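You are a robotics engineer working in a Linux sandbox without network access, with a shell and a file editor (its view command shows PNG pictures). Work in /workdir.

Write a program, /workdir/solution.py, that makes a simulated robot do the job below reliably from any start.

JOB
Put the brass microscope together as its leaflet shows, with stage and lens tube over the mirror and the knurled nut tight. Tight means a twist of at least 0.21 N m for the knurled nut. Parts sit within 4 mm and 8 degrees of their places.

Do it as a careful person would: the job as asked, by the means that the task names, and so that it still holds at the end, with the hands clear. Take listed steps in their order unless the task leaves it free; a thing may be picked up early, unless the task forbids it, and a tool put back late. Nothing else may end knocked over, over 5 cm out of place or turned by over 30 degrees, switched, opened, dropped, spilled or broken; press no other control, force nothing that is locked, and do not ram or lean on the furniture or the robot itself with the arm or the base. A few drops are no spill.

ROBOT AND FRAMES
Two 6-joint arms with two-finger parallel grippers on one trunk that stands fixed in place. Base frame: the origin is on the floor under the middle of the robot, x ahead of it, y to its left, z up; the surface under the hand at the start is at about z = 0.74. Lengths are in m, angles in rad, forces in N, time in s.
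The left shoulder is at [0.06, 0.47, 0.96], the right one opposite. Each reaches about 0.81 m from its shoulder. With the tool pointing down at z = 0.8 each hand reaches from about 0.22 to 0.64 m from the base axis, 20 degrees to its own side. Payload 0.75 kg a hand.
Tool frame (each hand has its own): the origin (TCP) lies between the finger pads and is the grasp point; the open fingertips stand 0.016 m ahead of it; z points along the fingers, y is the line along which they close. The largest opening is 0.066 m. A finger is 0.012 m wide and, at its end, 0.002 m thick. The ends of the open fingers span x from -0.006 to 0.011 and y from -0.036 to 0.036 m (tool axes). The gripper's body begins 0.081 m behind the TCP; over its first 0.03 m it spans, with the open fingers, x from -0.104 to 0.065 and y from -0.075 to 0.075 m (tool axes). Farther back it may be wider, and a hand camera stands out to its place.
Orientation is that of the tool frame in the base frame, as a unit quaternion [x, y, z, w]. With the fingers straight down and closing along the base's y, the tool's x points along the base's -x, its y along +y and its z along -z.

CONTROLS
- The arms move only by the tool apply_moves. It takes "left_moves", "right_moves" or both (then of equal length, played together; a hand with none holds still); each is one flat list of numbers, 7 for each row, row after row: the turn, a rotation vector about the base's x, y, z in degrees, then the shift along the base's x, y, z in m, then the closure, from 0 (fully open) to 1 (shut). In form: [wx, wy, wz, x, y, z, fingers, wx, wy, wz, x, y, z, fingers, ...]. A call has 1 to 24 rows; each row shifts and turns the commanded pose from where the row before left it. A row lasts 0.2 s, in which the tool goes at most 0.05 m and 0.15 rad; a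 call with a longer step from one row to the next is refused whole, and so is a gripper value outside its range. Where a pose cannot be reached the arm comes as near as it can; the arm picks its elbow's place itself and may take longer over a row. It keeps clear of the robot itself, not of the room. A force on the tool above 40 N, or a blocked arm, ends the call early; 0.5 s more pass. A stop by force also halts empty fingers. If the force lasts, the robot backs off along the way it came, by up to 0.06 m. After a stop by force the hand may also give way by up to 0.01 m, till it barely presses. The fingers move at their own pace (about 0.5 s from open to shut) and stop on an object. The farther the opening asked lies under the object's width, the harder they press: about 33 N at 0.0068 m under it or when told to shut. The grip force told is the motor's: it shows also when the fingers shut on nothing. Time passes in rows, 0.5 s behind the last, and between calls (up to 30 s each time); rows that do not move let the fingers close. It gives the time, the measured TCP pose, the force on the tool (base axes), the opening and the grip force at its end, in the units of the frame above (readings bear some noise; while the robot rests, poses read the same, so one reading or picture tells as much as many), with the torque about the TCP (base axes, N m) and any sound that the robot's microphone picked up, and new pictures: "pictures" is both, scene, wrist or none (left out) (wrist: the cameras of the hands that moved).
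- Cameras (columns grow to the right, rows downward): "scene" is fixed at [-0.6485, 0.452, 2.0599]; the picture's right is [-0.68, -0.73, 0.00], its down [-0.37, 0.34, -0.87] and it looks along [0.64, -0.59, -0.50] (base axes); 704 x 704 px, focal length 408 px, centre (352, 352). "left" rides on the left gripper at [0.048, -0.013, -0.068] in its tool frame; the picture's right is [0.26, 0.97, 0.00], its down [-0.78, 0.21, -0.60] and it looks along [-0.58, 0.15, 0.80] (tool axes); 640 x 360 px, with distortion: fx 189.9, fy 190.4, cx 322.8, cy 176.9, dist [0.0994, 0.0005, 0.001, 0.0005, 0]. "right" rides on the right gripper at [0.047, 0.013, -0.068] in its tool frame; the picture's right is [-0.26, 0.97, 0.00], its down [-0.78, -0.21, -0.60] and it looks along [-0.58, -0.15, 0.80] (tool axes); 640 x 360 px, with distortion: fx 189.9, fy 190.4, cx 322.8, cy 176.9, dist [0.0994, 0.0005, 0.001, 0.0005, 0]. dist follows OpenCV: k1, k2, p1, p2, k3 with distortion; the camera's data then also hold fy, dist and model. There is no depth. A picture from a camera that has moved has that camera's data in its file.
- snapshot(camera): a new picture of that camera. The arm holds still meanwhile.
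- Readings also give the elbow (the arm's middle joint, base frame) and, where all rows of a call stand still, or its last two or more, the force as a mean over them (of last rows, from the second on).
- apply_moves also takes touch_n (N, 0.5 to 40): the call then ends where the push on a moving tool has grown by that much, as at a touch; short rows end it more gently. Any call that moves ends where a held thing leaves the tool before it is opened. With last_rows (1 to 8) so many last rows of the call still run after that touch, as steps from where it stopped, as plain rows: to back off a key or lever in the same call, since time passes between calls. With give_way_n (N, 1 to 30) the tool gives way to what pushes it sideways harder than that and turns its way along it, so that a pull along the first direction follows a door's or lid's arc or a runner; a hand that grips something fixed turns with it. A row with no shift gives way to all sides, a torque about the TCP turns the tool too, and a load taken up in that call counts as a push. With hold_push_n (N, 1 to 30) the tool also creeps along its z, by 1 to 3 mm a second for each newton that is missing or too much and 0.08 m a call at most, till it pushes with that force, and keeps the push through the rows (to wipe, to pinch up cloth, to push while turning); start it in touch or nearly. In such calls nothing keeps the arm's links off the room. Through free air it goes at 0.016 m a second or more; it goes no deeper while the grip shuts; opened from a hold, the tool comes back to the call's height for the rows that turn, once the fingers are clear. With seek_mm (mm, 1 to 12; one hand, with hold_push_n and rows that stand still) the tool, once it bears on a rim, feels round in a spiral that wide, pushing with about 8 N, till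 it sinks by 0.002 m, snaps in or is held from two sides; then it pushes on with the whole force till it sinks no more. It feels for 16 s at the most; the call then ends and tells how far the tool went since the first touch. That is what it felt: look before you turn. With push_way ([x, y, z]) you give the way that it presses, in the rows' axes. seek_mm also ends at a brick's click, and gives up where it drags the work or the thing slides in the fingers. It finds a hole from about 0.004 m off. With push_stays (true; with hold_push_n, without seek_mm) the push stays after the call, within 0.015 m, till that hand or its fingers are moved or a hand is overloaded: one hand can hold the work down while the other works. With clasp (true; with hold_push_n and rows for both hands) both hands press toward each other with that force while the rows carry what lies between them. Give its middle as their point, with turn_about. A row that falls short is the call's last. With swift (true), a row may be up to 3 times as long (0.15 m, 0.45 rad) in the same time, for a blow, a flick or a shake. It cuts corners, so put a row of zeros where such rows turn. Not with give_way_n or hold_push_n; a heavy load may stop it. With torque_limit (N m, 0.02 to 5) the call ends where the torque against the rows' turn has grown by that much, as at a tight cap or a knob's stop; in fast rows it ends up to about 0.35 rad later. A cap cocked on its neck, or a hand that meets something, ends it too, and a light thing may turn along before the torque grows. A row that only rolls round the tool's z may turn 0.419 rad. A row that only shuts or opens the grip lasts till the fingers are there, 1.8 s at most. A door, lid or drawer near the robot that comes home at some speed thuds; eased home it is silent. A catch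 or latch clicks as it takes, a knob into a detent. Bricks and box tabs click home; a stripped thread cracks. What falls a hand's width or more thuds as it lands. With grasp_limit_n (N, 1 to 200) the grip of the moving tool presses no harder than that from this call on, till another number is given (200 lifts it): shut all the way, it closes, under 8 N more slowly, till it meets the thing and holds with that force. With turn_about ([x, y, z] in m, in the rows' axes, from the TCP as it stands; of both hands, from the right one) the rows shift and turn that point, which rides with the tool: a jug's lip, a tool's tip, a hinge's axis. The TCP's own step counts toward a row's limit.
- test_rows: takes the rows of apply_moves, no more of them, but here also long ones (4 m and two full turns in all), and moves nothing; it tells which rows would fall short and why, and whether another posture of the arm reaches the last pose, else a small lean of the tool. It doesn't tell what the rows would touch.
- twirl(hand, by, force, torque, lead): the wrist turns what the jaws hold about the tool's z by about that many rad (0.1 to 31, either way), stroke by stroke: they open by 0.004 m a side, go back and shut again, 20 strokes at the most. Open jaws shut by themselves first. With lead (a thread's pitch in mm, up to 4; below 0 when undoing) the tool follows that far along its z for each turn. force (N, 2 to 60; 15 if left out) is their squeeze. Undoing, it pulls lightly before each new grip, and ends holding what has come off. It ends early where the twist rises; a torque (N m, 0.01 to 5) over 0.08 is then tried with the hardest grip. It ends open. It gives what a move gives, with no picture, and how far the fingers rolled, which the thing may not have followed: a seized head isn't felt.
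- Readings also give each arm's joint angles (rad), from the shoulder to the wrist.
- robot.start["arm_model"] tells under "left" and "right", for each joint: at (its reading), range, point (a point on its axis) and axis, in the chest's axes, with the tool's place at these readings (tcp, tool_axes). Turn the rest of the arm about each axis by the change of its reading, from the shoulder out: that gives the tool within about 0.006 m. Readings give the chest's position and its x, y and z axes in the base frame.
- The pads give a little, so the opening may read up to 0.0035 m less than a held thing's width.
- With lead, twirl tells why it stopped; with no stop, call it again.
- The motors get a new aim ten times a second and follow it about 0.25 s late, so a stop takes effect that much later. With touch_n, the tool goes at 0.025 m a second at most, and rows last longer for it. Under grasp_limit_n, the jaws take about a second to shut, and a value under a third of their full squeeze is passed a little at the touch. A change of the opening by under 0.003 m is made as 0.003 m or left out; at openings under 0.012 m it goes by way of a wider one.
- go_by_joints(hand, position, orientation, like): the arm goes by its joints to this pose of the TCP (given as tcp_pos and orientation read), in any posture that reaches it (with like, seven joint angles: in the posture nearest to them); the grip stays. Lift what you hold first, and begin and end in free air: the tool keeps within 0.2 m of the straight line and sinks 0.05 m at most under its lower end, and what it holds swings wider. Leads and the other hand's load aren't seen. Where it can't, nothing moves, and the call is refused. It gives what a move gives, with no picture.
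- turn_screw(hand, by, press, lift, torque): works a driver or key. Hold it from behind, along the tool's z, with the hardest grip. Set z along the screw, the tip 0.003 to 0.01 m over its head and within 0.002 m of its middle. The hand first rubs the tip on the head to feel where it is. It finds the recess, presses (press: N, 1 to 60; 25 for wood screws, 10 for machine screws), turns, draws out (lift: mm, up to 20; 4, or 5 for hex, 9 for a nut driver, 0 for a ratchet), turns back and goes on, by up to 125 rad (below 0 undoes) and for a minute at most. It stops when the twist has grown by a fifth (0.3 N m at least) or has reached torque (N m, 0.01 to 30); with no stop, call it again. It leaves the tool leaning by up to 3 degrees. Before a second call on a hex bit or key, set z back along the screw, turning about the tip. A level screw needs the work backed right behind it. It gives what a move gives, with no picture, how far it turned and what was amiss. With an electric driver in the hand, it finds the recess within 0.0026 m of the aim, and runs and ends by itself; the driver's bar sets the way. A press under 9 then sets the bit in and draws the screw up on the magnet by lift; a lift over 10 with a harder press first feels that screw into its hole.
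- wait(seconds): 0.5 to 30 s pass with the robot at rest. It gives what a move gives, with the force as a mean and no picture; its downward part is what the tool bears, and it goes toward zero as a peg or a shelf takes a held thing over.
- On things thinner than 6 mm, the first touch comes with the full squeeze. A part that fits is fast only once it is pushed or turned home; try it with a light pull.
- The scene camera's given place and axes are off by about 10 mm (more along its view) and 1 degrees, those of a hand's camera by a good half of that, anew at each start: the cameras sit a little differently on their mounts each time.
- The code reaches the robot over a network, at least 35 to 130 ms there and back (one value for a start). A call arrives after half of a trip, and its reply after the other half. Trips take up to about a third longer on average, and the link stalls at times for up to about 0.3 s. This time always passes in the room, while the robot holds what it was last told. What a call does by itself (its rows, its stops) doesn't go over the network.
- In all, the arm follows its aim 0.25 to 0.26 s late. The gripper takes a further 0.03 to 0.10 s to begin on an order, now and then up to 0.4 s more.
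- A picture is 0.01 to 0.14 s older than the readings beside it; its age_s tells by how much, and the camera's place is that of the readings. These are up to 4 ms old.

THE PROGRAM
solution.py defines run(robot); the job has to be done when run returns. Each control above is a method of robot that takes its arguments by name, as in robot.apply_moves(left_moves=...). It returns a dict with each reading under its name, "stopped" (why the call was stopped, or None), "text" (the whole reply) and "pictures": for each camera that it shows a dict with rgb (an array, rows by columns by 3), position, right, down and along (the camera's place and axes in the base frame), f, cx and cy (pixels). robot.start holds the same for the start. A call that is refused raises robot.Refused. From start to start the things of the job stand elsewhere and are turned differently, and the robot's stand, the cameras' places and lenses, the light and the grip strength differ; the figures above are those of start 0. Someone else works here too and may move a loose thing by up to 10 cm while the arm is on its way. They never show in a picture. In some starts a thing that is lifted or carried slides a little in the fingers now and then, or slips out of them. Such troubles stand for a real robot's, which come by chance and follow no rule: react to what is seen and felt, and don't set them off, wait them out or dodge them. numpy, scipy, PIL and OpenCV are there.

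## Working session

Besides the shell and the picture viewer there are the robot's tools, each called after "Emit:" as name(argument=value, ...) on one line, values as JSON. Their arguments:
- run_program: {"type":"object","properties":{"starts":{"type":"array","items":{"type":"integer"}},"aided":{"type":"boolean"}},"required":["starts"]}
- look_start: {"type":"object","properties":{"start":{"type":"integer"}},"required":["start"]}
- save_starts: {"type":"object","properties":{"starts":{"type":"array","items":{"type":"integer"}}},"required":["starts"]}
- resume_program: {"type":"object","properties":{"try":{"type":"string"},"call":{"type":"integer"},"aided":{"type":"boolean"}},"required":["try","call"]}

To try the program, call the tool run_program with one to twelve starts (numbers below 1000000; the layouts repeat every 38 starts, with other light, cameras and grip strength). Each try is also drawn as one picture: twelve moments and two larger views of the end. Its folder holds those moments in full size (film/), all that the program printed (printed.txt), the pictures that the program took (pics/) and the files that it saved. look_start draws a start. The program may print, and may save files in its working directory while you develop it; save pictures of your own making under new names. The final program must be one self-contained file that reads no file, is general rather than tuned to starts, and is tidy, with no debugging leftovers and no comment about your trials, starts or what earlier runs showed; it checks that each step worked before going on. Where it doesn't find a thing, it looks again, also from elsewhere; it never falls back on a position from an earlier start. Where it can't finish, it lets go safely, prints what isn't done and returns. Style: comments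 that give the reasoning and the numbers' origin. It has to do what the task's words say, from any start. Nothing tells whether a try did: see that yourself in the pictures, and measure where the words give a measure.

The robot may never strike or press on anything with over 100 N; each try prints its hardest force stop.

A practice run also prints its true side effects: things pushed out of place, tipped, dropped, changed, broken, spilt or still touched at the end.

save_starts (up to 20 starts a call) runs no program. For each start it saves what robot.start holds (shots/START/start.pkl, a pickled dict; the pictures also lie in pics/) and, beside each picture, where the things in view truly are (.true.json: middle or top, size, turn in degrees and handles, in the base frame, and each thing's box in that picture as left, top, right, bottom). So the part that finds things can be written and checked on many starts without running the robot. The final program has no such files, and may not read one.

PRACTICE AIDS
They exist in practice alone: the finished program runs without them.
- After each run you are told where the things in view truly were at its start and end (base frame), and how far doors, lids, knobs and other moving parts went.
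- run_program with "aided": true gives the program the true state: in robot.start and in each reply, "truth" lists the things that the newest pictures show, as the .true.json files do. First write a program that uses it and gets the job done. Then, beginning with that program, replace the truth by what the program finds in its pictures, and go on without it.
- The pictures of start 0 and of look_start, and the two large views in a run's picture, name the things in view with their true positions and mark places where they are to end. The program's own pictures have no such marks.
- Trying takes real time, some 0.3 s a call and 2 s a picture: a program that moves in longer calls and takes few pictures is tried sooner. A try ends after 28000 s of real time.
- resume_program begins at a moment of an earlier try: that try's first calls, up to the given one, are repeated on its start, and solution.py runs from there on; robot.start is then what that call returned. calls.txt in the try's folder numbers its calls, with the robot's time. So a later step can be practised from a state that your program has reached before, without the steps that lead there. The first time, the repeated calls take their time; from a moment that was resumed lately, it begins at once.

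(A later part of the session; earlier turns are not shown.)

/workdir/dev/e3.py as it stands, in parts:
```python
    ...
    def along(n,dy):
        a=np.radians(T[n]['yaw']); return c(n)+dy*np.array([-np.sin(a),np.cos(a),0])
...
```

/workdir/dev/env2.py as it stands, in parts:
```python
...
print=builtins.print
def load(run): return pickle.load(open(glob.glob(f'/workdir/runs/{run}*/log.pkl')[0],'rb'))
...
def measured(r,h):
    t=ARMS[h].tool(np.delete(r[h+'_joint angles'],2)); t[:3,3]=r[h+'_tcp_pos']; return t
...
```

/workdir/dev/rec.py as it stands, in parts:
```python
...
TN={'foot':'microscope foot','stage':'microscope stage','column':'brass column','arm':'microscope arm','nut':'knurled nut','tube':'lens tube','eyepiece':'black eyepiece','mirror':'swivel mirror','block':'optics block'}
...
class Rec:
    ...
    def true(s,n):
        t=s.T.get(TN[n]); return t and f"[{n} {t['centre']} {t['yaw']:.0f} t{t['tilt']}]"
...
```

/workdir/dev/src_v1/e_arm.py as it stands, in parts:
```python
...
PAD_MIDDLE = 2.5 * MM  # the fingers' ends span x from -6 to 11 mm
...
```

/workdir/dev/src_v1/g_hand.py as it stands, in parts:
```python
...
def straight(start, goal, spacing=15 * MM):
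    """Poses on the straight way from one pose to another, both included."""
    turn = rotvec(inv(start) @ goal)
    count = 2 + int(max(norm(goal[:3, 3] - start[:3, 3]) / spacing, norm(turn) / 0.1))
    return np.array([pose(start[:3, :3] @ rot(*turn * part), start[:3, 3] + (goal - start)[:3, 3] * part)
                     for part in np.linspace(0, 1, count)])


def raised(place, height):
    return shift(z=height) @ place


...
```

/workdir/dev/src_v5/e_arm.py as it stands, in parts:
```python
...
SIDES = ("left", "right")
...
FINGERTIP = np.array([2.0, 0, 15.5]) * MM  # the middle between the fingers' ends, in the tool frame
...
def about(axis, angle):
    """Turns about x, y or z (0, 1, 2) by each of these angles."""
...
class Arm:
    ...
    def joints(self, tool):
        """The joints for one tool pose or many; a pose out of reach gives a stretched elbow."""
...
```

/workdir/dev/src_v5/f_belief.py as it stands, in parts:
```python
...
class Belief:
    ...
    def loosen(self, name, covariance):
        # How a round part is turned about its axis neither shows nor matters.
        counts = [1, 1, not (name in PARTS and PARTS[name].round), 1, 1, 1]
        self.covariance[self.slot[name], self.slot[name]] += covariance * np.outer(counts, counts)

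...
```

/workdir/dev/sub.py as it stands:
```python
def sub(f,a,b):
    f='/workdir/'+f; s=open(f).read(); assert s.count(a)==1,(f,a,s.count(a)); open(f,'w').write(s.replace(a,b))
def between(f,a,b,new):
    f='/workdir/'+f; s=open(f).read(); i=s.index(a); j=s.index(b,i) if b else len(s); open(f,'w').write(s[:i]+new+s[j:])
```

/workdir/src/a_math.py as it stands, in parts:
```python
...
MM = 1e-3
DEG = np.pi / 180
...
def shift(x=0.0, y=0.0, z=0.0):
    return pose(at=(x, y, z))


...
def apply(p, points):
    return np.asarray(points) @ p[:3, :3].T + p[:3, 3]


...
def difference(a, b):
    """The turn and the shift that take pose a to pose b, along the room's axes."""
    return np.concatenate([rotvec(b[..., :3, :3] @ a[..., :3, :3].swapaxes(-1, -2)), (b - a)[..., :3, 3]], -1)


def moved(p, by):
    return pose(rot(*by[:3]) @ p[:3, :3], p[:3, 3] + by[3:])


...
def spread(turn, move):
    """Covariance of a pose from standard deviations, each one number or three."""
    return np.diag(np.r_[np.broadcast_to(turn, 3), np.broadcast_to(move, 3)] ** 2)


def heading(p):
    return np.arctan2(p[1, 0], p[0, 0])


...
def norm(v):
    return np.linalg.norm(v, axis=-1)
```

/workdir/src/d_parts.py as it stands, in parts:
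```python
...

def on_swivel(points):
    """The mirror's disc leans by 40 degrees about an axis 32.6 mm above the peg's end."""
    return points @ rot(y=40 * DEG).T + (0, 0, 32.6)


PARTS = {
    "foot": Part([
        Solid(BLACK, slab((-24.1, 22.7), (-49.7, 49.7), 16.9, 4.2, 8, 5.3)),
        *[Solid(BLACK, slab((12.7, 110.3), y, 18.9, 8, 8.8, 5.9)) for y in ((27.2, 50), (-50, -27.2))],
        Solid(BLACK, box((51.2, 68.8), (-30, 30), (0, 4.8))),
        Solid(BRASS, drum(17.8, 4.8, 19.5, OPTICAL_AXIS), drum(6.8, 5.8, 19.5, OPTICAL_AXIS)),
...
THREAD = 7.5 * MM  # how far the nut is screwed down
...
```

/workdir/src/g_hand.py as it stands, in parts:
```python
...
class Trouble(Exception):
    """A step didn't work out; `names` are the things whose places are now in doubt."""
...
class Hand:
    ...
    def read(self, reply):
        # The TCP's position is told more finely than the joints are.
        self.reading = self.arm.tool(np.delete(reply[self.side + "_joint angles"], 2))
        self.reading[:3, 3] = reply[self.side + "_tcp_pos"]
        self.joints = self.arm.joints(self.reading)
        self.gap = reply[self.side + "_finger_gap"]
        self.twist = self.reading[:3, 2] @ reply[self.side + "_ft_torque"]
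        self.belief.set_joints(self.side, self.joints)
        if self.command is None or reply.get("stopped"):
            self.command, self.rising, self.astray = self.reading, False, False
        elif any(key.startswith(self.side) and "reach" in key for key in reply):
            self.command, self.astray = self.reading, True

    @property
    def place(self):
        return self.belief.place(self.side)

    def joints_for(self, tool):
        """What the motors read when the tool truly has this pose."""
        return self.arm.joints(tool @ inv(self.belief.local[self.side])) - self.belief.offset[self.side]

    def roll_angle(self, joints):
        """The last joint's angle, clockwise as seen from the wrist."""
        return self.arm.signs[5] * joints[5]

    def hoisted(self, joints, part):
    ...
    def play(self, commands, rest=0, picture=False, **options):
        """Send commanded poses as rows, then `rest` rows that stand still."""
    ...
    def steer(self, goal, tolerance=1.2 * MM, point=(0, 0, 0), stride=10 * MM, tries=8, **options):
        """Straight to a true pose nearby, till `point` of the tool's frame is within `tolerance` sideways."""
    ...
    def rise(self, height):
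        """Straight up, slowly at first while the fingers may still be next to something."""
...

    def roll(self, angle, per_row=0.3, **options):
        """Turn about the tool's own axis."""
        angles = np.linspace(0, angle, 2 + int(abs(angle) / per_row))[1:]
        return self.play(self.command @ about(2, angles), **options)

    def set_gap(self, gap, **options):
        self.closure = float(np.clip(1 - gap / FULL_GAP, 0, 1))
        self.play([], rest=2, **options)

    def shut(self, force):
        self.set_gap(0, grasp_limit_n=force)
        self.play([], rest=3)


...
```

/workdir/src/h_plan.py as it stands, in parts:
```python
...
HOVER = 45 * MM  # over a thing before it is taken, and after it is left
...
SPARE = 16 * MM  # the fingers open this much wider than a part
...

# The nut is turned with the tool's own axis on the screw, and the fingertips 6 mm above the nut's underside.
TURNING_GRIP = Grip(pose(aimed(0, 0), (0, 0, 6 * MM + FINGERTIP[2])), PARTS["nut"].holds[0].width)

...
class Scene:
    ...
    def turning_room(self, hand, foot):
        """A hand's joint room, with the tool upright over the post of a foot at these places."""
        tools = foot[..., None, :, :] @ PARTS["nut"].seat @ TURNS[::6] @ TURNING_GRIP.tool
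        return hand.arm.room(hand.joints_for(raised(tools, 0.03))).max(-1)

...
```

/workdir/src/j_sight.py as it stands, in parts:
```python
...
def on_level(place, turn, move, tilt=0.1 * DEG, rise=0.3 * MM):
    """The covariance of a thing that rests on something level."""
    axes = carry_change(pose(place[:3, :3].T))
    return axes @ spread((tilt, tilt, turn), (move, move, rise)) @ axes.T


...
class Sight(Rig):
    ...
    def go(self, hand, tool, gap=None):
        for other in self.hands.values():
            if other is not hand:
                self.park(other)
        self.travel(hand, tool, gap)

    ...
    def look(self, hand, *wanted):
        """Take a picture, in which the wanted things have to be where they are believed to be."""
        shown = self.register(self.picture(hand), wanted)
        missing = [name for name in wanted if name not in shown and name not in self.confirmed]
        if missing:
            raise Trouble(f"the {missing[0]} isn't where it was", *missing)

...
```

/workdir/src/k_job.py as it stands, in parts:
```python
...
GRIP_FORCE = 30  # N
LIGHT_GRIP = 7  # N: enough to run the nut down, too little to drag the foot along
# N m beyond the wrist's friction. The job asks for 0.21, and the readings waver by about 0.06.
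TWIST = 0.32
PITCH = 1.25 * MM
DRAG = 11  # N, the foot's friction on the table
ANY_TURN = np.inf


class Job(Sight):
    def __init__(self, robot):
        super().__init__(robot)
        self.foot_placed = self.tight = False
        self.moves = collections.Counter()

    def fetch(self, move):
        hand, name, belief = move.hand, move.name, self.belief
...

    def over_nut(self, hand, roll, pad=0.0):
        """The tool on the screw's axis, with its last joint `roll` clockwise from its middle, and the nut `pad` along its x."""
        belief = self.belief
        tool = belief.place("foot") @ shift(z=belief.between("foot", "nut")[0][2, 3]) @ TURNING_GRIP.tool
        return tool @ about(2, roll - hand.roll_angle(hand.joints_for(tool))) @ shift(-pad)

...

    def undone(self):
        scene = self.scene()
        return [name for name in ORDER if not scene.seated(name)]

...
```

```bash
cd /workdir && cat src/f_belief.py src/e_arm.py src/a_math.py dev/rec.py dev/main.py dev/rep.sh dev/strokes.py dev/calls.py dev/sub.py
```

```text
# ------------------------------------------------------------------ belief
# The tool truly lies some degrees and millimetres from where the motors read it.
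# Nearly all of that is a fixed offset in each joint and in the camera's mount;
# what is left (the "slack") changes as the posture does.
JOINT_DOUBT = np.array([1.1, 0.7, 0.8, 2.5, 1.8, 2.2]) * DEG
MOUNT_DOUBT = spread(0.5 * DEG, np.array([3.5, 3.5, 8]) * MM)
SLACK = spread(0.22 * DEG, 1.0 * MM)
SLACK_MEMORY = 2.0  # rad of joint travel


class Belief:
    """Where everything is, as one extended Kalman filter.

    Each frame hangs on a parent: the room (None), an arm, a tool or the foot. So
    a picture of any known thing also corrects the arm that took it."""

    def __init__(self):
        self.parent, self.local, self.slot = {}, {}, {}
        self.covariance = np.zeros((0, 0))
        self.read, self.offset = {}, {}
        for side in SIDES:
            self.offset[side] = np.zeros(6)
            self.reserve(side + " arm", np.diag(JOINT_DOUBT ** 2))
            self.add(side, side + " arm", np.eye(4), SLACK)
            self.add(side + " camera", side, mount(side), MOUNT_DOUBT)

    def reserve(self, name, covariance):
        if name not in self.slot:
            self.slot[name] = slice(len(self.covariance), len(self.covariance) + 6)
            self.covariance = np.pad(self.covariance, (0, 6))
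        slot = self.slot[name]
        self.covariance[slot] = self.covariance[:, slot] = 0
        self.covariance[slot, slot] = covariance

    def add(self, name, parent, local, covariance):
        self.parent[name], self.local[name] = parent, local
        self.reserve(name, covariance)

    def forget(self, name):
        self.parent.pop(name, None)

    def things(self):
        return [name for name in PARTS if name in self.parent]

    def loosen(self, name, covariance):
        # How a round part is turned about its axis neither shows nor matters.
        counts = [1, 1, not (name in PARTS and PARTS[name].round), 1, 1, 1]
        self.covariance[self.slot[name], self.slot[name]] += covariance * np.outer(counts, counts)

    def set_joints(self, side, joints):
        kept = np.exp(-norm(joints - self.read.get(side, joints)) / SLACK_MEMORY)
        self.read[side] = joints
        self.local[side] = changed(np.eye(4), kept * change_from(np.eye(4), self.local[side]))
        self.covariance[self.slot[side]] *= kept
        self.covariance[:, self.slot[side]] *= kept
        self.loosen(side, (1 - kept ** 2) * SLACK)

    def locate(self, name):
        """A frame's pose in the room, and how it changes with the filter's state."""
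        slope = np.zeros((6, len(self.covariance)))
        if name is None:
            return np.eye(4), slope
        if name not in self.parent:
            side = name.split()[0]
            joints = self.read[side] + self.offset[side]
            slope[:, self.slot[name]] = ARMS[side].slopes(joints)
            return ARMS[side].tool(joints), slope
        place, slope = self.locate(self.parent[name])
        slope = carry_change(inv(self.local[name])) @ slope
        slope[:, self.slot[name]] += np.eye(6)
        return place @ self.local[name], slope

    def place(self, name):
        if name is None:
            return np.eye(4)
        if name not in self.parent:
            side = name.split()[0]
            return ARMS[side].tool(self.read[side] + self.offset[side])
        return self.place(self.parent[name]) @ self.local[name]

    def between(self, frame, name):
        """The pose of `name` in `frame`, and how it changes with the state."""
        (a, a_slope), (b, b_slope) = self.locate(frame), self.locate(name)
        return inv(a) @ b, b_slope - carry_change(inv(b) @ a) @ a_slope

    def doubt(self, frame, name):
        slope = self.between(frame, name)[1]
        return slope @ self.covariance @ slope.T

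    def hang(self, name, parent):
        """From now on the thing moves with this parent."""
        self.local[name], slope = self.between(parent, name)
        self.parent[name] = parent
        change = np.eye(len(self.covariance))
        change[self.slot[name]] = slope
        self.covariance = change @ self.covariance @ change.T

    def measure(self, frame, name, information, pull, noise=np.zeros((6, 6))):
        """Take in a measurement of `name` in `frame`; pull is the information times its difference from the belief."""
        slope = self.between(frame, name)[1]
        across = self.covariance @ slope.T
        gain = across @ np.linalg.inv(np.eye(6) + information @ (slope @ across + noise))
        self.covariance -= gain @ information @ across.T
        self.covariance = (self.covariance + self.covariance.T) / 2
        step = gain @ pull
        for side in SIDES:
            self.offset[side] = self.offset[side] + step[self.slot[side + " arm"]]
        for each in self.parent:
            self.local[each] = changed(self.local[each], step[self.slot[each]])

    def know(self, frame, name, local, turn, move):
        """Take in that `name` has this pose in `frame`, to within these deviations; what is unknown is infinite."""
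        information = np.diag(1 / np.diag(spread(turn, move)))
        self.measure(frame, name, information, information @ change_from(self.between(frame, name)[0], local))


# ------------------------------------------------------------------ the robot
SIDES = ("left", "right")
FULL_GAP = 66 * MM
FINGERTIP = np.array([2.0, 0, 15.5]) * MM  # the middle between the fingers' ends, in the tool frame


def mount(side):
    """The hand camera in the tool frame, as it is meant to sit."""
    s = 1 if side == "left" else -1
    axes = [[0.2564 * s, -0.7757, -0.5766], [0.9666, 0.206 * s, 0.1527 * s], [0, -0.5965, 0.8026]]
    return pose(Rotation.from_matrix(axes).as_matrix(), (0.0475, -0.0127 * s, -0.068))


@functools.lru_cache
def fingers(gap_mm):
    """Both fingers' blades, then their roots, in the tool frame; measured in the hand's pictures."""
    blade = np.vstack([box((-1.9, 8.2), (0, 1.8), [15.2]), box((-16.9, 17.5), (3, 17), [-28])])
    root = np.vstack([box((-17.4, 18), (2.5, 18), [-26]), box([40], (4, 26), [-50]), box((-24, 40), (4, 26), [-72])])
    return [Solid(BLACK, (piece + (0, gap_mm / 2, 0)) * (1, side, 1)) for piece in (blade, root) for side in (1, -1)]


@functools.lru_cache
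def jaws(gap_mm):
    return Body(fingers(gap_mm))


# The fingers' rail, the camera, the bracket at the back and the wrist in the tool frame, measured in
# the other hand's pictures; then the forearm as seen from the wrist.
PALM = Body([Solid(BLACK, box((-29, 29), (-76, 76), (-114, -78))),
             Solid(BLACK, box((27, 67), (-30, 30), (-102, -66))),
             Solid(BLACK, np.vstack([box((-106, -27), (-38, 38), [-101]), box((-128, -27), (-38, 38), (-160, -130))])),
             Solid(BLACK, box((-45, 45), (-45, 45), (-240, -111)))])
FOREARM = Body([Solid(BLACK, box((-300, 0), (-45, 45), (-45, 45)))])


def about(axis, angle):
    """Turns about x, y or z (0, 1, 2) by each of these angles."""
    i, j = (axis + 1) % 3, (axis + 2) % 3
    out = np.zeros(np.shape(angle) + (4, 4)) + np.eye(4)
    out[..., i, i] = out[..., j, j] = np.cos(angle)
    out[..., j, i], out[..., i, j] = np.sin(angle), -np.sin(angle)
    return out


class Arm:
    """The six joints that move, with the lengths and ranges of the robot's arm_model."""
    AXES = (2, 1, 1, 0, 1, 0)
    UPPER, FOREARM, HAND = np.array([0.06, 0, 0.3]), 0.3, 0.19975
    LINKS = (np.eye(4), pose(rot(y=-np.pi / 2), UPPER), shift(FOREARM), np.eye(4), np.eye(4),
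             pose(rot(y=np.pi / 2), (HAND, 0, 0)))
    STOPS = np.array([[-3.04, -1.8, 0.33, -3.04, -1.8, -3.04], [3.04, 1.21, 3.09, 3.04, 2.19, 3.04]])
    # For planning: clear of the stops, of a stretched elbow and of a straight wrist.
    LOW = np.array([-2.9, -1.7, 0.55, -2.9, 0.3, -2.95])
    HIGH = np.array([2.9, 1.17, 2.9, 2.9, 2.1, 2.95])

    def __init__(self, side):
        s = -1 if side == "left" else 1
        self.signs = np.array([s, 1, 1, s, 1, s])
        self.shoulder = np.array([0.06, -0.47 * s, 0.96])

    def frames(self, joints):
        """Each joint's frame, and last the tool's."""
        frames = [pose(at=self.shoulder)]
        for number, (axis, link) in enumerate(zip(self.AXES, self.LINKS)):
            frames.append(frames[-1] @ about(axis, self.signs[number] * joints[..., number]) @ link)
        return frames

    def tool(self, joints):
        return self.frames(joints)[-1]

    def slopes(self, joints):
        """The change of the tool's pose for each joint's turn."""
        *frames, tool = self.frames(joints)
        return np.array([carry_change(inv(tool) @ frame)[:, axis] for frame, axis in zip(frames, self.AXES)]).T * self.signs

    def joints(self, tool):
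        """The joints for one tool pose or many; a pose out of reach gives a stretched elbow."""
        wrist = tool[..., :3, 3] - self.HAND * tool[..., :3, 2] - self.shoulder
        upper, crank = norm(self.UPPER), np.arctan2(self.UPPER[0], self.UPPER[2])
        bend = np.arccos(np.clip((norm(wrist) ** 2 - upper ** 2 - self.FOREARM ** 2) / (2 * upper * self.FOREARM), -1, 1))
        swing = np.arctan2(wrist[..., 1], wrist[..., 0])
        lift = (np.arctan2(norm(wrist[..., :2]), wrist[..., 2]) - crank
                - np.arctan2(self.FOREARM * np.sin(bend), upper + self.FOREARM * np.cos(bend)))
        rest = about(1, np.pi / 2 - lift - bend - crank) @ about(2, -swing) @ tool @ about(1, -np.pi / 2)
        return self.signs * np.stack([swing, lift, bend + crank, np.arctan2(rest[..., 1, 0], -rest[..., 2, 0]),
                                      np.arccos(np.clip(rest[..., 0, 0], -1, 1)),
                                      np.arctan2(rest[..., 0, 1], rest[..., 0, 2])], -1)

    def within_reach(self, tools):
        return self.tool(np.clip(self.joints(tools), *self.STOPS))

    def lifted(self, joints, heights):
        """The joints with the tool raised by each height, and drawn in where it would get out of reach."""
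        tools = np.array([raised(self.tool(joints), height) for height in heights])
        wrists = tools[:, :3, 3] - self.HAND * tools[:, :3, 2] - self.shoulder
        reach = np.sqrt(max(0.57, norm(wrists[0])) ** 2 - wrists[:, 2:] ** 2)
        tools[:, :2, 3] -= wrists[:, :2] * np.maximum(0, 1 - reach / norm(wrists[:, :2])[:, None])
        return np.clip(self.joints(tools), np.minimum(self.LOW, joints), np.maximum(self.HIGH, joints))

    def room(self, joints):
        """The least angle left to any joint; below zero the pose is out of reach."""
        return np.minimum(joints - self.LOW, self.HIGH - joints).min(-1)


ARMS = {side: Arm(side) for side in SIDES}
import collections
import functools

import cv2
import numpy as np
from scipy import ndimage
from scipy.spatial import ConvexHull
from scipy.spatial.transform import Rotation

MM = 1e-3
DEG = np.pi / 180
UP = np.array([0.0, 0.0, 1.0])


# ------------------------------------------------------------------ poses
# A pose is a 4 x 4 matrix. A small change of a pose is six numbers in the
# pose's own frame: a rotation vector, then a shift.

def rot(x=0.0, y=0.0, z=0.0):
    return cv2.Rodrigues(np.array([x, y, z], float))[0]


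def rotvec(matrix):
    return Rotation.from_matrix(matrix[..., :3, :3]).as_rotvec()


def pose(turn=None, at=(0, 0, 0)):
    out = np.eye(4)
    if turn is not None:
        out[:3, :3] = turn
    out[:3, 3] = at
    return out


def shift(x=0.0, y=0.0, z=0.0):
    return pose(at=(x, y, z))


def inv(p):
    return pose(p[:3, :3].T, -p[:3, :3].T @ p[:3, 3])


def apply(p, points):
    return np.asarray(points) @ p[:3, :3].T + p[:3, 3]


def changed(p, change):
    return p @ pose(rot(*change[:3]), change[3:])


def change_from(a, b):
    step = inv(a) @ b
    return np.r_[rotvec(step), step[:3, 3]]


def difference(a, b):
    """The turn and the shift that take pose a to pose b, along the room's axes."""
    return np.concatenate([rotvec(b[..., :3, :3] @ a[..., :3, :3].swapaxes(-1, -2)), (b - a)[..., :3, 3]], -1)


def moved(p, by):
    return pose(rot(*by[:3]) @ p[:3, :3], p[:3, 3] + by[3:])


def raised(p, height):
    return shift(z=height) @ p


def straight(start, goal, stride=15 * MM, turn=6 * DEG):
    """Poses on the straight way from one pose to another, both included."""
    whole = difference(start, goal)
    count = 2 + int(max(norm(whole[3:]) / stride, norm(whole[:3]) / turn))
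    return np.array([moved(start, whole * part) for part in np.linspace(0, 1, count)])


def carry_change(p):
    """The matrix that takes a change in frame a to frame b, for p = a as seen from b."""
    turn = p[:3, :3]
    return np.block([[turn, np.zeros((3, 3))], [np.cross(p[:3, 3], turn.T).T, turn]])


def spread(turn, move):
    """Covariance of a pose from standard deviations, each one number or three."""
    return np.diag(np.r_[np.broadcast_to(turn, 3), np.broadcast_to(move, 3)] ** 2)


def heading(p):
    return np.arctan2(p[1, 0], p[0, 0])


def wrap(angle):
    return (angle + np.pi) % (2 * np.pi) - np.pi


def norm(v):
    return np.linalg.norm(v, axis=-1)


# ---- development only
import pickle, time
TN={'foot':'microscope foot','stage':'microscope stage','column':'brass column','arm':'microscope arm','nut':'knurled nut','tube':'lens tube','eyepiece':'black eyepiece','mirror':'swivel mirror','block':'optics block'}
np.set_printoptions(precision=2,suppress=True,linewidth=200)
U=np.array([57.3,57.3,57.3,1e3,1e3,1e3])
import builtins
def print(*a):
    with open('dbg.txt','a') as f: builtins.print(*a,file=f)
class Rec:
    def __init__(s,robot):
        s.robot=robot; s.start=robot.start; s.Refused=robot.Refused; s.log=[('start',{},robot.start,'')]; s.tag=''; s.T={}; s.note(robot.start); s.fits=[]; s.last=robot.start
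    def true(s,n):
        t=s.T.get(TN[n]); return t and f"[{n} {t['centre']} {t['yaw']:.0f} t{t['tilt']}]"
    def note(s,r): s.T.update({t['name']:t for t in r.get('truth',[])})
    def __getattr__(s,name):
        def f(**kw):
            r=getattr(s.robot,name)(**kw); s.log.append((name,kw,r,s.tag)); s.note(r); s.last=r
            if r.get('sound'): print('   SOUND',len(s.log)-1,r['sound'])
            if r.get('stopped') or any('reach' in k for k in r): print('   STOP',len(s.log)-1,name,r.get('stopped'),[r[k] for k in r if 'reach' in k])
            return r
        return f
    def save(s):
        pickle.dump(s.log,open('log.pkl','wb')); pickle.dump(s.fits,open('fits.pkl','wb'))
def true_pose(name,t):
    off={'foot':43.1,'stage':39.6,'arm':32.1}.get(name,0)*MM
    c=np.array(t['centre']); c[2]=0.74 if name!='mirror' and abs(t['foot_top_z'][0]-0.74)<0.0015 else t['foot_top_z'][0]
    return pose(rot(z=(t['yaw']-90)*DEG),c)@shift(-off)

def run(robot):
    import traceback
    R=Rec(robot); job=Job(R); R.states=[]
    fit0=job.fit
    def fit(view,name,*a):
        f=fit0(view,name,*a)
        if f.count>0: R.fits.append((len(R.log)-1,view.side,name,f.outline.pixels.astype(np.float32),f.hits.astype(np.float32),f.score,f.surprise,bool(a)))
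        return f
    job.fit=fit
    reg0=job.register
    def register(view,*a):
        out=reg0(view,*a); b=job.belief
        R.states.append((len(R.log)-1,view.side,view.gap,{n:b.place(n) for n in b.parent},dict(b.parent),out,dict(R.T)))
        return out
    job.register=register
    t0=time.process_time()
    try:
        try: job.work(); print('DONE',len(R.log),'cpu',time.process_time()-t0); builtins.print('DONE',len(R.log))
        except (Trouble,Hopeless) as e: print('GIVEUP',e,job.undone(),job.tight); builtins.print('GIVEUP',e)
        R.tag='finish'; job.finish()
    except Exception: print(traceback.format_exc()); builtins.print('CRASH')
    finally: R.save(); pickle.dump(R.states,open('states.pkl','wb'))
# short report of runs: rep.sh PREFIX
cd /workdir/runs; for d in $1*; do echo "== $d"; grep -E "^(MOVE|TROUBLE|DONE|GIVEUP|Traceback|[A-Za-z.]*Error)|SOUND|hard " $d/dbg.txt | awk '/^MOVE/{printf "%s:%s.%s>%s/%s ",$2,substr($3,1,1),substr($4,1,3),substr($5,1,1),$7; next}{print "\n  " substr($0,1,250)}'; done
exec(open('/workdir/dev/env2.py').read())
for run in sys.argv[1:]:
    L=load(run); print(run); T={}
    for h in SIDES:
        prev=None
        for i,e,rows,q in commands(L,h):
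            r=e[2]; M=measured(r,h); T0=dict(T); T.update({t['name']:t for t in r.get('truth',[])})
            if prev is not None and e[3]=='tighten' and rows and abs(q[5]-prev[1][5])>0.8 and norm(M[:3,3]-prev[0][:3,3])<0.05:
                n0,n1,f0,f1=T0[TN['nut']],T[TN['nut']],T0[TN['foot']],T[TN['foot']]; roll=(q[5]-prev[1][5])*ARMS[h].signs[5]
                print(' ',i,h[0],'roll %4.0f'%(roll/DEG),'slip %4.0f'%(wrap((n1['yaw']-n0['yaw'])*DEG+roll*(roll>0))/DEG),'drift',(M-prev[0])[:3,3]*1000,'lead',(ARMS[h].tool(rows[-1])-M)[:3,3]*1000,'gap %.1f>%.1f'%(prev[2]*1000,r[h+'_finger_gap']*1000),'foot',np.round(np.subtract(f1['centre'],f0['centre'])[:2]*1000),f1['yaw']-f0['yaw'],f1['tilt'])
            prev=(M,q,r[h+'_finger_gap'])
exec(open('/workdir/dev/env2.py').read())
L=load(sys.argv[1]); a,b=int(sys.argv[2]),int(sys.argv[3])
for h in SIDES:
    C=None
    for i,e,rows,q in commands(L,h):
        if rows: C=rows[-1]
        if not a<=i<=b or not rows: continue
        r=e[2]; T=ARMS[h].tool(q)
        print(h[0],i,len(rows),'p',(T[:3,3]*1000).round(1),'q',q.round(2),'lead',(difference(T,ARMS[h].tool(C))*U).round(1),'F',np.round(r[h+'_ft_force'],0),'tw %.2f'%(T[:3,2]@r[h+'_ft_torque']),'gap %.1f'%(r[h+'_finger_gap']*1000),'P' if r.get('pictures') else '',r.get('stopped') or '',r.get('sound') or r.get('sounds') or '')
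def sub(f,a,b):
    f='/workdir/'+f; s=open(f).read(); assert s.count(a)==1,(f,a,s.count(a)); open(f,'w').write(s.replace(a,b))
def between(f,a,b,new):
    f='/workdir/'+f; s=open(f).read(); i=s.index(a); j=s.index(b,i) if b else len(s); open(f,'w').write(s[:i]+new+s[j:])
```

```bash
cd /workdir && export OMP_NUM_THREADS=1 OPENBLAS_NUM_THREADS=1; ls runs | tail -30; cat dev/env2.py; python3 dev/strokes.py 024_start9 019_start6 019_start7 019_start9 2>&1 | head -120
```

```text
016_start9
017_start9
018_start9
019_start1
019_start3
019_start4
019_start6
019_start7
019_start9
020_start6
021_start0
021_start10
021_start11
021_start12
021_start13
021_start14
021_start15
021_start2
021_start32
021_start36
021_start5
021_start8
022_start1
022_start3
022_start4
022_start6
022_start7
022_start9
023_start9
024_start9
import glob,pickle,json,sys,time,copy
for _f in sorted(glob.glob('/workdir/src/[a-z]_*.py'))+['/workdir/dev/rec.py']: exec(compile(open(_f).read(),_f,'exec'))
print=builtins.print
def load(run): return pickle.load(open(glob.glob(f'/workdir/runs/{run}*/log.pkl')[0],'rb'))
def shot(s): return pickle.load(open(f'/workdir/shots/{s}/start.pkl','rb'))
def tile(ims,cols,out):
    h=max(i.shape[0] for i in ims); w=max(i.shape[1] for i in ims); rows=(len(ims)+cols-1)//cols
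    M=np.zeros((rows*h,cols*w,3),np.uint8)
    for k,i in enumerate(ims): M[k//cols*h:k//cols*h+i.shape[0],k%cols*w:k%cols*w+i.shape[1]]=i
    cv2.imwrite(out,M)
def measured(r,h):
    t=ARMS[h].tool(np.delete(r[h+'_joint angles'],2)); t[:3,3]=r[h+'_tcp_pos']; return t
def commands(L,h):
    """yields (i, entry, list of commanded joint rows, measured joints)"""
    C=measured(L[0][2],h)
    for i,e in enumerate(L):
        if h+'_tcp_pos' not in e[2]: continue
        rows=[]
        for row in np.reshape(e[1].get(h+'_moves',[]),(-1,7)):
            C=pose(rot(*row[:3]*DEG)@C[:3,:3],C[:3,3]+row[3:6]); rows.append(ARMS[h].joints(C))
        M=measured(e[2],h)
        yield i,e,rows,ARMS[h].joints(M)
        if e[2].get('stopped'): C=M
024_start9
  438 l roll -115 slip    0 drift [0.7 3.8 5.1] lead [-0.97 -4.82  9.65] gap 46.2>46.2 foot [0. 0.] 0.0 0
  451 l roll  230 slip    6 drift [ 0.2 -0.1 -0.7] lead [1.22 0.61 5.09] gap 29.0>28.8 foot [0. 0.] 0.0 0
  454 l roll -230 slip    0 drift [ 0.8  4.7 -7.6] lead [-0.98 -5.19 10.09] gap 41.6>41.6 foot [0. 0.] 0.0 0
  460 l roll  230 slip   22 drift [ 1.6  1.4 -2. ] lead [-3.71 -5.49  5.56] gap 29.7>29.0 foot [0. 0.] 0.0 0
  463 l roll -229 slip    0 drift [-0.8  1.2 -4.1] lead [-1.81 -5.39  9.66] gap 41.9>41.9 foot [0. 0.] 0.0 0
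  475 l roll  230 slip   18 drift [1.7 0.4 0.1] lead [-1.61 -3.09  5.18] gap 29.7>28.8 foot [0. 0.] 0.0 0
  478 l roll -230 slip    0 drift [-1.2  3.3 -6.2] lead [-0.41 -6.39 11.38] gap 41.9>41.9 foot [0. 0.] 0.0 0
  485 l roll  230 slip   21 drift [ 2.6  1.9 -1.9] lead [-4.46 -5.82  4.94] gap 29.7>29.0 foot [0. 0.] 0.0 0
  488 l roll -229 slip    0 drift [-0.2 -0.3 -8.6] lead [-1.46 -5.42 13.64] gap 41.9>41.9 foot [0. 0.] 0.0 0
  498 l roll  229 slip   20 drift [ 2.   1.  -2.4] lead [-1.96 -2.64  5.94] gap 29.7>28.8 foot [0. 0.] 0.0 0
  501 l roll -230 slip    0 drift [ 0.2  2.5 -6.6] lead [-0.86 -6.04 10.94] gap 41.9>41.9 foot [0. 0.] 0.0 0
  509 l roll  229 slip   37 drift [ 5.1  4.4 -1.4] lead [-9.56 -9.03  3.78] gap 29.7>26.9 foot [-1.  1.] 1.0 1
  512 l roll -230 slip   19 drift [-5.5 -3.6 -3.9] lead [ 2.64 -1.73  8.08] gap 41.9>42.1 foot [  0. -11.] 18.0 0
  519 l roll  229 slip   14 drift [ 1.3  0.8 -1.5] lead [-0.66 -0.67  4.93] gap 29.4>29.0 foot [0. 0.] 0.0 0
  522 l roll -230 slip    0 drift [ 2.5  3.6 -9.9] lead [-1.46 -5.57 14.63] gap 41.9>41.9 foot [0. 0.] 0.0 0
  536 l roll  230 slip   29 drift [4.8 3.5 1. ] lead [-7.73 -5.79  4.18] gap 29.7>28.1 foot [0. 0.] 0.0 0
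  539 l roll -229 slip    0 drift [-4.4 -3.5 -3.8] lead [ 1.47 -0.69  7.98] gap 42.1>42.1 foot [0. 0.] 0.0 0
  547 l roll  230 slip    9 drift [ 0.2 -0.1 -2.3] lead [-0.21  1.76  4.11] gap 29.2>28.8 foot [0. 0.] 0.0 0
  550 l roll -230 slip    0 drift [-2.3  1.  -4.9] lead [2.69 0.56 8.51] gap 41.9>41.9 foot [0. 0.] 0.0 0
  556 l roll  229 slip   20 drift [2.1 1.2 1.8] lead [0.23 0.04 5.83] gap 29.7>29.0 foot [0. 0.] 0.0 0
  559 l roll -229 slip    0 drift [ 1.1  4.4 -3.8] lead [-0.37 -4.76 10.93] gap 41.9>41.9 foot [0. 0.] 0.0 0
  568 l roll  230 slip  163 drift [17.8 15.6  2.6] lead [-18.11 -18.4    2.89] gap 29.7>9.4 foot [2. 6.] -2.0 0
  571 l roll -184 slip  -51 drift [ 7.5 16.9  5.6] lead [ -7.1 -15.7  -5.7] gap 42.1>40.7 foot [51. 34.] -50.0 0
019_start6
  391 r roll -154 slip    0 drift [-1.2 -0.2  4.7] lead [-1.82  4.06  6.55] gap 45.2>45.2 foot [0. 0.] 0.0 0
  401 r roll  265 slip    0 drift [ 0.3 -0.3 -1.5] lead [ 1.57  2.09 10.47] gap 29.3>29.3 foot [0. 0.] 0.0 0
  405 r roll -310 slip    0 drift [ 1.2 -1.   3.3] lead [0.57 2.99 6.97] gap 41.3>41.3 foot [0. 0.] 0.0 0
  417 r roll  265 slip   -1 drift [-0.5 -0.3 -1.5] lead [-1.03  3.97  9.05] gap 28.5>28.5 foot [0. 0.] 0.0 0
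  421 r roll -310 slip    0 drift [-2.   0.3  2.3] lead [1.27 2.77 6.65] gap 41.7>41.7 foot [0. 0.] 0.0 0
  426 r roll  265 slip    7 drift [-1.7  0.7 -1.4] lead [3.47 1.05 8.33] gap 28.9>28.5 foot [0. 0.] 0.0 0
  430 r roll -310 slip    0 drift [ 4.5 -1.8  1. ] lead [-1.43  3.65  7.33] gap 41.3>41.3 foot [0. 0.] 0.0 0
  434 r roll  265 slip    9 drift [-2.5  0.5 -1.8] lead [ 0.45  2.89 10.32] gap 29.3>28.5 foot [0. 0.] 0.0 0
  438 r roll -308 slip    0 drift [-0.3  0.   2.6] lead [0.75 2.39 7.72] gap 41.3>41.3 foot [0. 0.] 0.0 0
  443 r roll  265 slip    9 drift [-3.4  0.4 -1.7] lead [3.62 0.92 9.9 ] gap 28.9>28.5 foot [0. 0.] 0.0 0
  447 r roll -309 slip    5 drift [ 2.8 -2.5  2. ] lead [-0.08  3.92  7.4 ] gap 41.3>41.3 foot [0. 0.] 0.0 0
  454 r roll  265 slip    3 drift [-0.8 -0.2 -1.3] lead [-1.51  4.6  14.58] gap 28.9>28.5 foot [0. 0.] 0.0 0
  458 r roll -309 slip    0 drift [-0.8  2.1  7.1] lead [-0.11  3.1   6.88] gap 41.3>41.3 foot [0. 0.] 0.0 0
  465 r roll  265 slip    2 drift [ 1.9 -0.5 -1.3] lead [1.39 1.9  9.08] gap 29.3>29.3 foot [0. 0.] 0.0 0
  469 r roll -309 slip    4 drift [ 4.4 -1.7  3.9] lead [-2.41  3.9   8.08] gap 41.7>41.7 foot [0. 0.] 0.0 0
  476 r roll   72 slip    6 drift [-0.2 -0.5 -0.4] lead [-2.95  5.19 10.03] gap 28.9>28.9 foot [0. 0.] 0.0 0
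019_start7
  412 r roll -153 slip    0 drift [-1.4 -1.8 -0.7] lead [1.46 2.08 5.65] gap 47.2>47.2 foot [0. 0.] 0.0 0
  421 r roll  266 slip    3 drift [-0.4 -0.7 -2.1] lead [ 3.8  -0.08  5.4 ] gap 29.4>29.4 foot [0. 0.] 0.0 0
  425 r roll -310 slip    0 drift [ 3.  -1.8 -0.8] lead [1.1  1.92 5.3 ] gap 41.3>41.3 foot [0. 0.] 0.0 0
  430 r roll  265 slip   -1 drift [-0.3 -0.8 -1.3] lead [2.05 3.25 7.19] gap 29.3>29.3 foot [0. 0.] 0.0 0
  434 r roll -309 slip    0 drift [-0.3 -0.9  0.8] lead [2.55 2.55 5.39] gap 41.2>41.2 foot [0. 0.] 0.0 0
  438 r roll  265 slip    0 drift [-0.5  0.2 -1.3] lead [2.99 2.29 6.1 ] gap 28.5>28.6 foot [0. 0.] 0.0 0
  442 r roll -308 slip    0 drift [ 1.2 -1.   0.5] lead [1.69 2.39 4.9 ] gap 41.6>41.6 foot [0. 0.] 0.0 0
  446 r roll  265 slip   10 drift [-0.6 -0.9 -3.6] lead [1.84 3.27 7.36] gap 29.3>28.6 foot [0. 0.] 0.0 0
  450 r roll -309 slip    0 drift [1.6 0.  0.9] lead [0.94 2.07 5.56] gap 41.6>41.6 foot [1. 0.] 0.0 0
  455 r roll  265 slip    9 drift [ 0.2 -2.6 -1.3] lead [ 0.19  3.85 10.22] gap 29.3>28.6 foot [ 0. -1.] -1.0 0
  459 r roll -309 slip    1 drift [-0.3  1.3  4.9] lead [1.89 1.95 4.72] gap 41.6>41.6 foot [ 1. -1.] 1.0 0
  471 r roll  265 slip    6 drift [-2.3  1.2 -1.6] lead [3.72 0.13 9.14] gap 28.9>28.6 foot [0. 0.] 0.0 0
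  475 r roll -309 slip    0 drift [ 2.2 -0.1  2.1] lead [1.42 1.53 5.44] gap 41.6>41.6 foot [0. 0.] 0.0 0
  481 r roll  265 slip    8 drift [-0.2 -0.6 -3.4] lead [-1.3   3.62  6.09] gap 29.1>28.6 foot [0. 0.] 0.0 0
  485 r roll -309 slip   17 drift [-0.7  1.   0.3] lead [2.   1.72 5.39] gap 41.6>41.5 foot [-2. -4.] 6.0 0
  491 r roll  111 slip   88 drift [ 12.6 -16.1   0.2] lead [-10.39  17.08   4.87] gap 28.7>0.0 foot [ 27. -13.] 25.0 0
019_start9
  357 l roll -156 slip    0 drift [ 0.5  5.6 -4.7] lead [ 0.39 -4.42  1.91] gap 46.2>46.2 foot [0. 0.] 0.0 0
  370 l roll  266 slip   13 drift [1.6 2.9 0.1] lead [-0.12 -4.34  8.45] gap 29.4>28.5 foot [0. 1.] 1.0 0
  374 l roll -309 slip    0 drift [-1.   1.1  2.5] lead [ 2.28 -5.84  5.75] gap 41.6>41.6 foot [0. 0.] 0.0 0
  380 l roll  265 slip    2 drift [12.4 11.  -0.4] lead [-13.92 -16.69   1.71] gap 28.3>26.7 foot [11. 13.] -15.0 1
```

```bash
cd /workdir && export OMP_NUM_THREADS=1 OPENBLAS_NUM_THREADS=1; cat > /tmp/poly.py <<'E'
exec(open('/workdir/dev/env2.py').read())
for run in ['024_start9','019_start6','019_start7']:
    L=load(run); T={}; out=[]
    for i,e in enumerate(L):
        r=e[2]; T.update({t['name']:t for t in r.get('truth',[])})
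        if e[3]!='tighten': continue
        for h in SIDES:
            g=r[h+'_finger_gap']*1000
            if 27.5<g<31 and h+'_moves' in e[1]:
                M=measured(r,h); out.append((round((heading(M)/DEG-T[TN['nut']]['yaw'])%180),round(g,1)))
    out=sorted(set(out))
    for n in (10,12,14,16,18,20,24):
        a=np.array(out); X=np.c_[np.ones(len(a)),np.cos(a[:,0]*DEG*n),np.sin(a[:,0]*DEG*n)]
        c,res=np.linalg.lstsq(X,a[:,1],rcond=None)[:2]; print(run,n,c,np.sqrt(res/len(a)))
    print(out)
E
python3 /tmp/poly.py
```

```text
024_start9 10 [29.18  0.19 -0.18] [0.46]
024_start9 12 [29.19  0.21 -0.29] [0.42]
024_start9 14 [29.16  0.04  0.23] [0.46]
024_start9 16 [29.17  0.06 -0.06] [0.49]
024_start9 18 [29.17 -0.14 -0.04] [0.48]
024_start9 20 [29.15 -0.06  0.28] [0.45]
024_start9 24 [29.05  0.25 -0.02] [0.48]
[(2, 29.7), (11, 29.0), (13, 28.8), (29, 29.7), (30, 29.7), (42, 28.8), (42, 29.0), (58, 29.7), (61, 29.7), (71, 28.8), (91, 29.7), (100, 29.0), (114, 29.4), (119, 29.7), (121, 28.1), (122, 28.1), (133, 28.8), (138, 29.0), (149, 29.7), (161, 28.8), (161, 29.0), (169, 29.2)]
019_start6 10 [28.79  0.01  0.15] [0.39]
019_start6 12 [28.88 -0.17 -0.46] [0.22]
019_start6 14 [28.77 -0.31  0.2 ] [0.33]
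019_start6 16 [28.77 -0.17 -0.2 ] [0.37]
019_start6 18 [28.77 -0.15  0.39] [0.21]
019_start6 20 [28.74  0.25  0.1 ] [0.37]
019_start6 24 [28.82  0.43 -0.06] [0.26]
[(39, 28.5), (42, 28.9), (45, 28.9), (95, 28.5), (96, 28.1), (96, 28.5), (97, 28.1), (98, 28.1), (98, 28.9), (99, 28.5), (104, 28.9), (108, 28.9), (146, 29.3), (159, 28.5), (161, 28.9), (165, 29.3), (167, 29.3), (168, 29.3)]
019_start7 10 [29.    0.23 -0.12] [0.3]
019_start7 12 [29.07  0.15  0.45] [0.16]
019_start7 14 [28.91  0.27  0.04] [0.3]
019_start7 16 [28.99  0.14  0.12] [0.32]
019_start7 18 [28.99 -0.24  0.03] [0.29]
019_start7 20 [28.99  0.    0.2 ] [0.31]
019_start7 24 [28.97  0.38  0.14] [0.22]
[(2, 29.4), (4, 29.4), (21, 28.6), (28, 29.1), (30, 29.3), (82, 28.5), (82, 28.6), (88, 28.9), (131, 29.3), (133, 28.7), (133, 29.3), (134, 29.3), (141, 28.6), (150, 29.3)]
```

```bash
cd /workdir && cp -r src dev/src_v6 && cat > /tmp/ed1.py <<'E'
exec(open('/workdir/dev/sub.py').read())
between('src/k_job.py','    def over_nut(','    def undone(','''    def thread_left(self):
        return self.belief.between("foot", "nut")[0][2, 3] - PARTS["nut"].seat[2, 3] + THREAD

    def over_nut(self, hand, roll):
        """The tool with the pads' middle on the screw, and its last joint `roll` clockwise from the middle of its range."""
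        tool = self.belief.place("foot") @ shift(z=self.belief.between("foot", "nut")[0][2, 3]) @ TURNING_GRIP.tool
        return tool @ about(2, roll - hand.roll_angle(hand.joints_for(tool))) @ shift(-PAD_MIDDLE)

    def take_nut(self, hand):
        """Turn back above the nut, where the hand's drift does no harm, and come down on it; returns the wrist's friction."""
        hand.roll(-STROKE / 2 - 0.15 - hand.roll_angle(hand.joints), 0.4, rest=1)
        friction = np.median([hand.wind(0.03) for _ in range(5)])
        self.look(hand, "nut")
        if norm((self.over_nut(hand, -STROKE / 2) - hand.place)[:2, 3]) > 12 * MM:
            raise Trouble("the foot has been moved")
        hand.steer(raised(self.over_nut(hand, -STROKE / 2), 9 * MM), 1.5 * MM)
        self.look(hand)
        off = hand.steer(self.over_nut(hand, -STROKE / 2), 0.9 * MM)
        print('   round nut', len(self.robot.log), off * 1000, 'left %.1f' % (self.thread_left() * 1000), 'friction %.2f' % friction, self.robot.true('nut'), self.robot.true('foot')) #DBG
        if norm(off[:2]) > 3 * MM or abs(off[2]) > 4.5 * MM:
            raise Trouble("the fingers didn't get round the nut")
        return friction

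    def stroke(self, hand):
        """One stroke with the hardest grip; returns the greatest twist that the nut held against.

        Once the nut bears, the twist grows by about 0.015 N m a degree, and from about 0.45 N m
        on the foot turns along. So the last millimetre of the thread goes in small steps."""
        belief, friction = self.belief, self.take_nut(hand)
        lead, start = difference(hand.reading, hand.command), hand.roll_angle(hand.joints)
        hand.shut(200)
        # The pads give by up to 3.5 mm.
        if not -4.5 * MM < hand.gap - TURNING_GRIP.width < 4 * MM:
            raise Trouble("the fingers missed the nut", "nut")
        gap, axis, left, twists = hand.gap, apply(hand.place, (PAD_MIDDLE, 0, 0)), self.thread_left(), [0.0, 0.0]
        while hand.roll_angle(hand.command_joints) < STROKE / 2 - 0.01 and np.mean(twists[-2:]) < TWIST and len(twists) < 120:
            step = 0.035 if max(twists[-2:]) > 0.1 else 0.1 if left < 1.7 * MM else STROKE / 6
            twists.append(hand.wind(min(step, STROKE / 2 - hand.roll_angle(hand.command_joints))) - friction)
            drift = apply(hand.place, (PAD_MIDDLE, 0, 0)) - axis
            # From the knurl's corners to its flats the opening shrinks by 1 mm; any more, and the nut is leaving the pads.
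            if hand.halted or hand.gap < gap - 1.6 * MM or norm(drift[:2]) > 5 * MM:
                break
        print('      stroke', len(self.robot.log), 'turned %.0f' % ((hand.roll_angle(hand.joints) - start) / DEG), np.array(twists[2:][-12:]), 'gap %.1f>%.1f' % (gap * 1000, hand.gap * 1000), 'drift', drift * 1000, self.robot.true('nut'), self.robot.true('foot')) #DBG
        # With the lead that it had before, the hand stays put when it lets go.
        hand.play(straight(hand.command, moved(hand.reading, lead))[1:])
        hand.set_gap(TURNING_GRIP.width + SPARE)
        hand.rise(OVER_NUT)
        down = np.clip(PITCH * (hand.roll_angle(hand.joints) - start) / (2 * np.pi), 0, max(0, left))
        belief.local["nut"] = belief.local["nut"] @ shift(z=-down)
        belief.loosen("nut", spread(0.3 * DEG, np.array([0.2, 0.2, 0.3]) * MM))
        belief.loosen("foot", on_level(belief.place("foot"), 1 * DEG, 1 * MM, 0, 0))
        return np.convolve(twists, (0.5, 0.5)).max()

    def tighten(self):
        belief, scene = self.belief, self.scene()
        hand = max(self.hands.values(), key=lambda hand: scene.turning_room(hand, belief.place("foot")))
        self.go(hand, raised(self.over_nut(hand, 0), HOVER), TURNING_GRIP.width + SPARE)
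        self.look(hand, "nut")
        hand.steer(raised(self.over_nut(hand, 0), OVER_NUT), 2 * MM)
        # The thread takes nine full strokes.
        for _ in range(20):
            self.twists.append(self.stroke(hand))
            # A weak grip may slip a little short of the aim; that will do if it shows again and again.
            self.tight = self.twists[-1] >= TWIST or sum(twist > 0.8 * TWIST for twist in self.twists) > 2
            if self.tight:
                break
        hand.rise(HOVER - OVER_NUT)
        self.look(hand, "nut")
        self.tight = self.tight and self.thread_left() < 2 * MM
        if not self.tight:
            raise Trouble("the nut doesn't get tight")

''')
sub('src/k_job.py','''LIGHT_GRIP = 7  # N: enough to run the nut down, too little to drag the foot along
''','')
sub('src/k_job.py','''PITCH = 1.25 * MM
''','''PITCH = 1.25 * MM
STROKE = 240 * DEG  # the knurl has twelve flats, so each stroke meets them as the last one left them
OVER_NUT = 18 * MM  # this much above their grip, the fingertips are 1 cm clear of the nut
''')
sub('src/k_job.py','''        self.moves = collections.Counter()
''','''        self.moves = collections.Counter()
        self.twists = []  # what the nut has held against in each stroke
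''')
sub('src/g_hand.py','''    def roll(self, angle, per_row=0.3, **options):
        """Turn about the tool's own axis."""
        angles = np.linspace(0, angle, 2 + int(abs(angle) / per_row))[1:]
        return self.play(self.command @ about(2, angles), **options)
''','''    def roll(self, angle):
        """Turn quickly about the tool's own axis; such a row may have 0.419 rad."""
        self.play(self.command @ about(2, np.linspace(0, angle, 2 + int(abs(angle) / 0.4))[1:]), rest=1)

    def wind(self, angle):
        """Turn clockwise about the pads' middle; returns the twist that this took, with the wrist's own friction."""
        turns = about(2, np.linspace(0, angle, 2 + int(angle / 0.14))[1:])
        self.play(self.command @ shift(PAD_MIDDLE) @ turns @ shift(-PAD_MIDDLE), rest=1, torque_limit=0.25)
        return -self.twist
''')
sub('src/k_job.py','hand.roll(-STROKE / 2 - 0.15 - hand.roll_angle(hand.joints), 0.4, rest=1)','hand.roll(-STROKE / 2 - 0.15 - hand.roll_angle(hand.joints))')
sub('src/g_hand.py','''        if self.command is None or reply.get("stopped"):
''','''        self.halted = bool(reply.get("stopped"))
        if self.command is None or self.halted:
''')
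sub('src/g_hand.py','''    def joints_for(self, tool):''','''    @property
    def command_joints(self):
        return self.arm.joints(self.command)

    def joints_for(self, tool):''')
sub('src/e_arm.py','''

def mount(side):''','''PAD_MIDDLE = 2.5 * MM  # along the tool's x


def mount(side):''')
sub('src/h_plan.py','fingertips 6 mm above','fingertips 7 mm above')
sub('src/h_plan.py','(0, 0, 6 * MM + FINGERTIP[2])','(0, 0, 7 * MM + FINGERTIP[2])')
sub('src/j_sight.py','''        missing = [name for name in wanted if name not in shown and name not in self.confirmed]
''','''        # What it carries may hide the foot, and vouches for it.
        shown += [self.belief.parent[name] for name in shown]
        missing = [name for name in wanted if name not in shown and name not in self.confirmed]
''')
sub('src/d_parts.py','''def on_swivel(''','''def on_swivel(''')
E
python3 /tmp/ed1.py && sed -n 1,12p src/e_arm.py && sh dev/build.sh
```

```text
# ------------------------------------------------------------------ the robot
SIDES = ("left", "right")
FULL_GAP = 66 * MM
FINGERTIP = np.array([2.0, 0, 15.5]) * MM  # the middle between the fingers' ends, in the tool frame
PAD_MIDDLE = 2.5 * MM  # along the tool's x


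def mount(side):
    """The hand camera in the tool frame, as it is meant to sit."""
    s = 1 if side == "left" else -1
2353 solution.py
```

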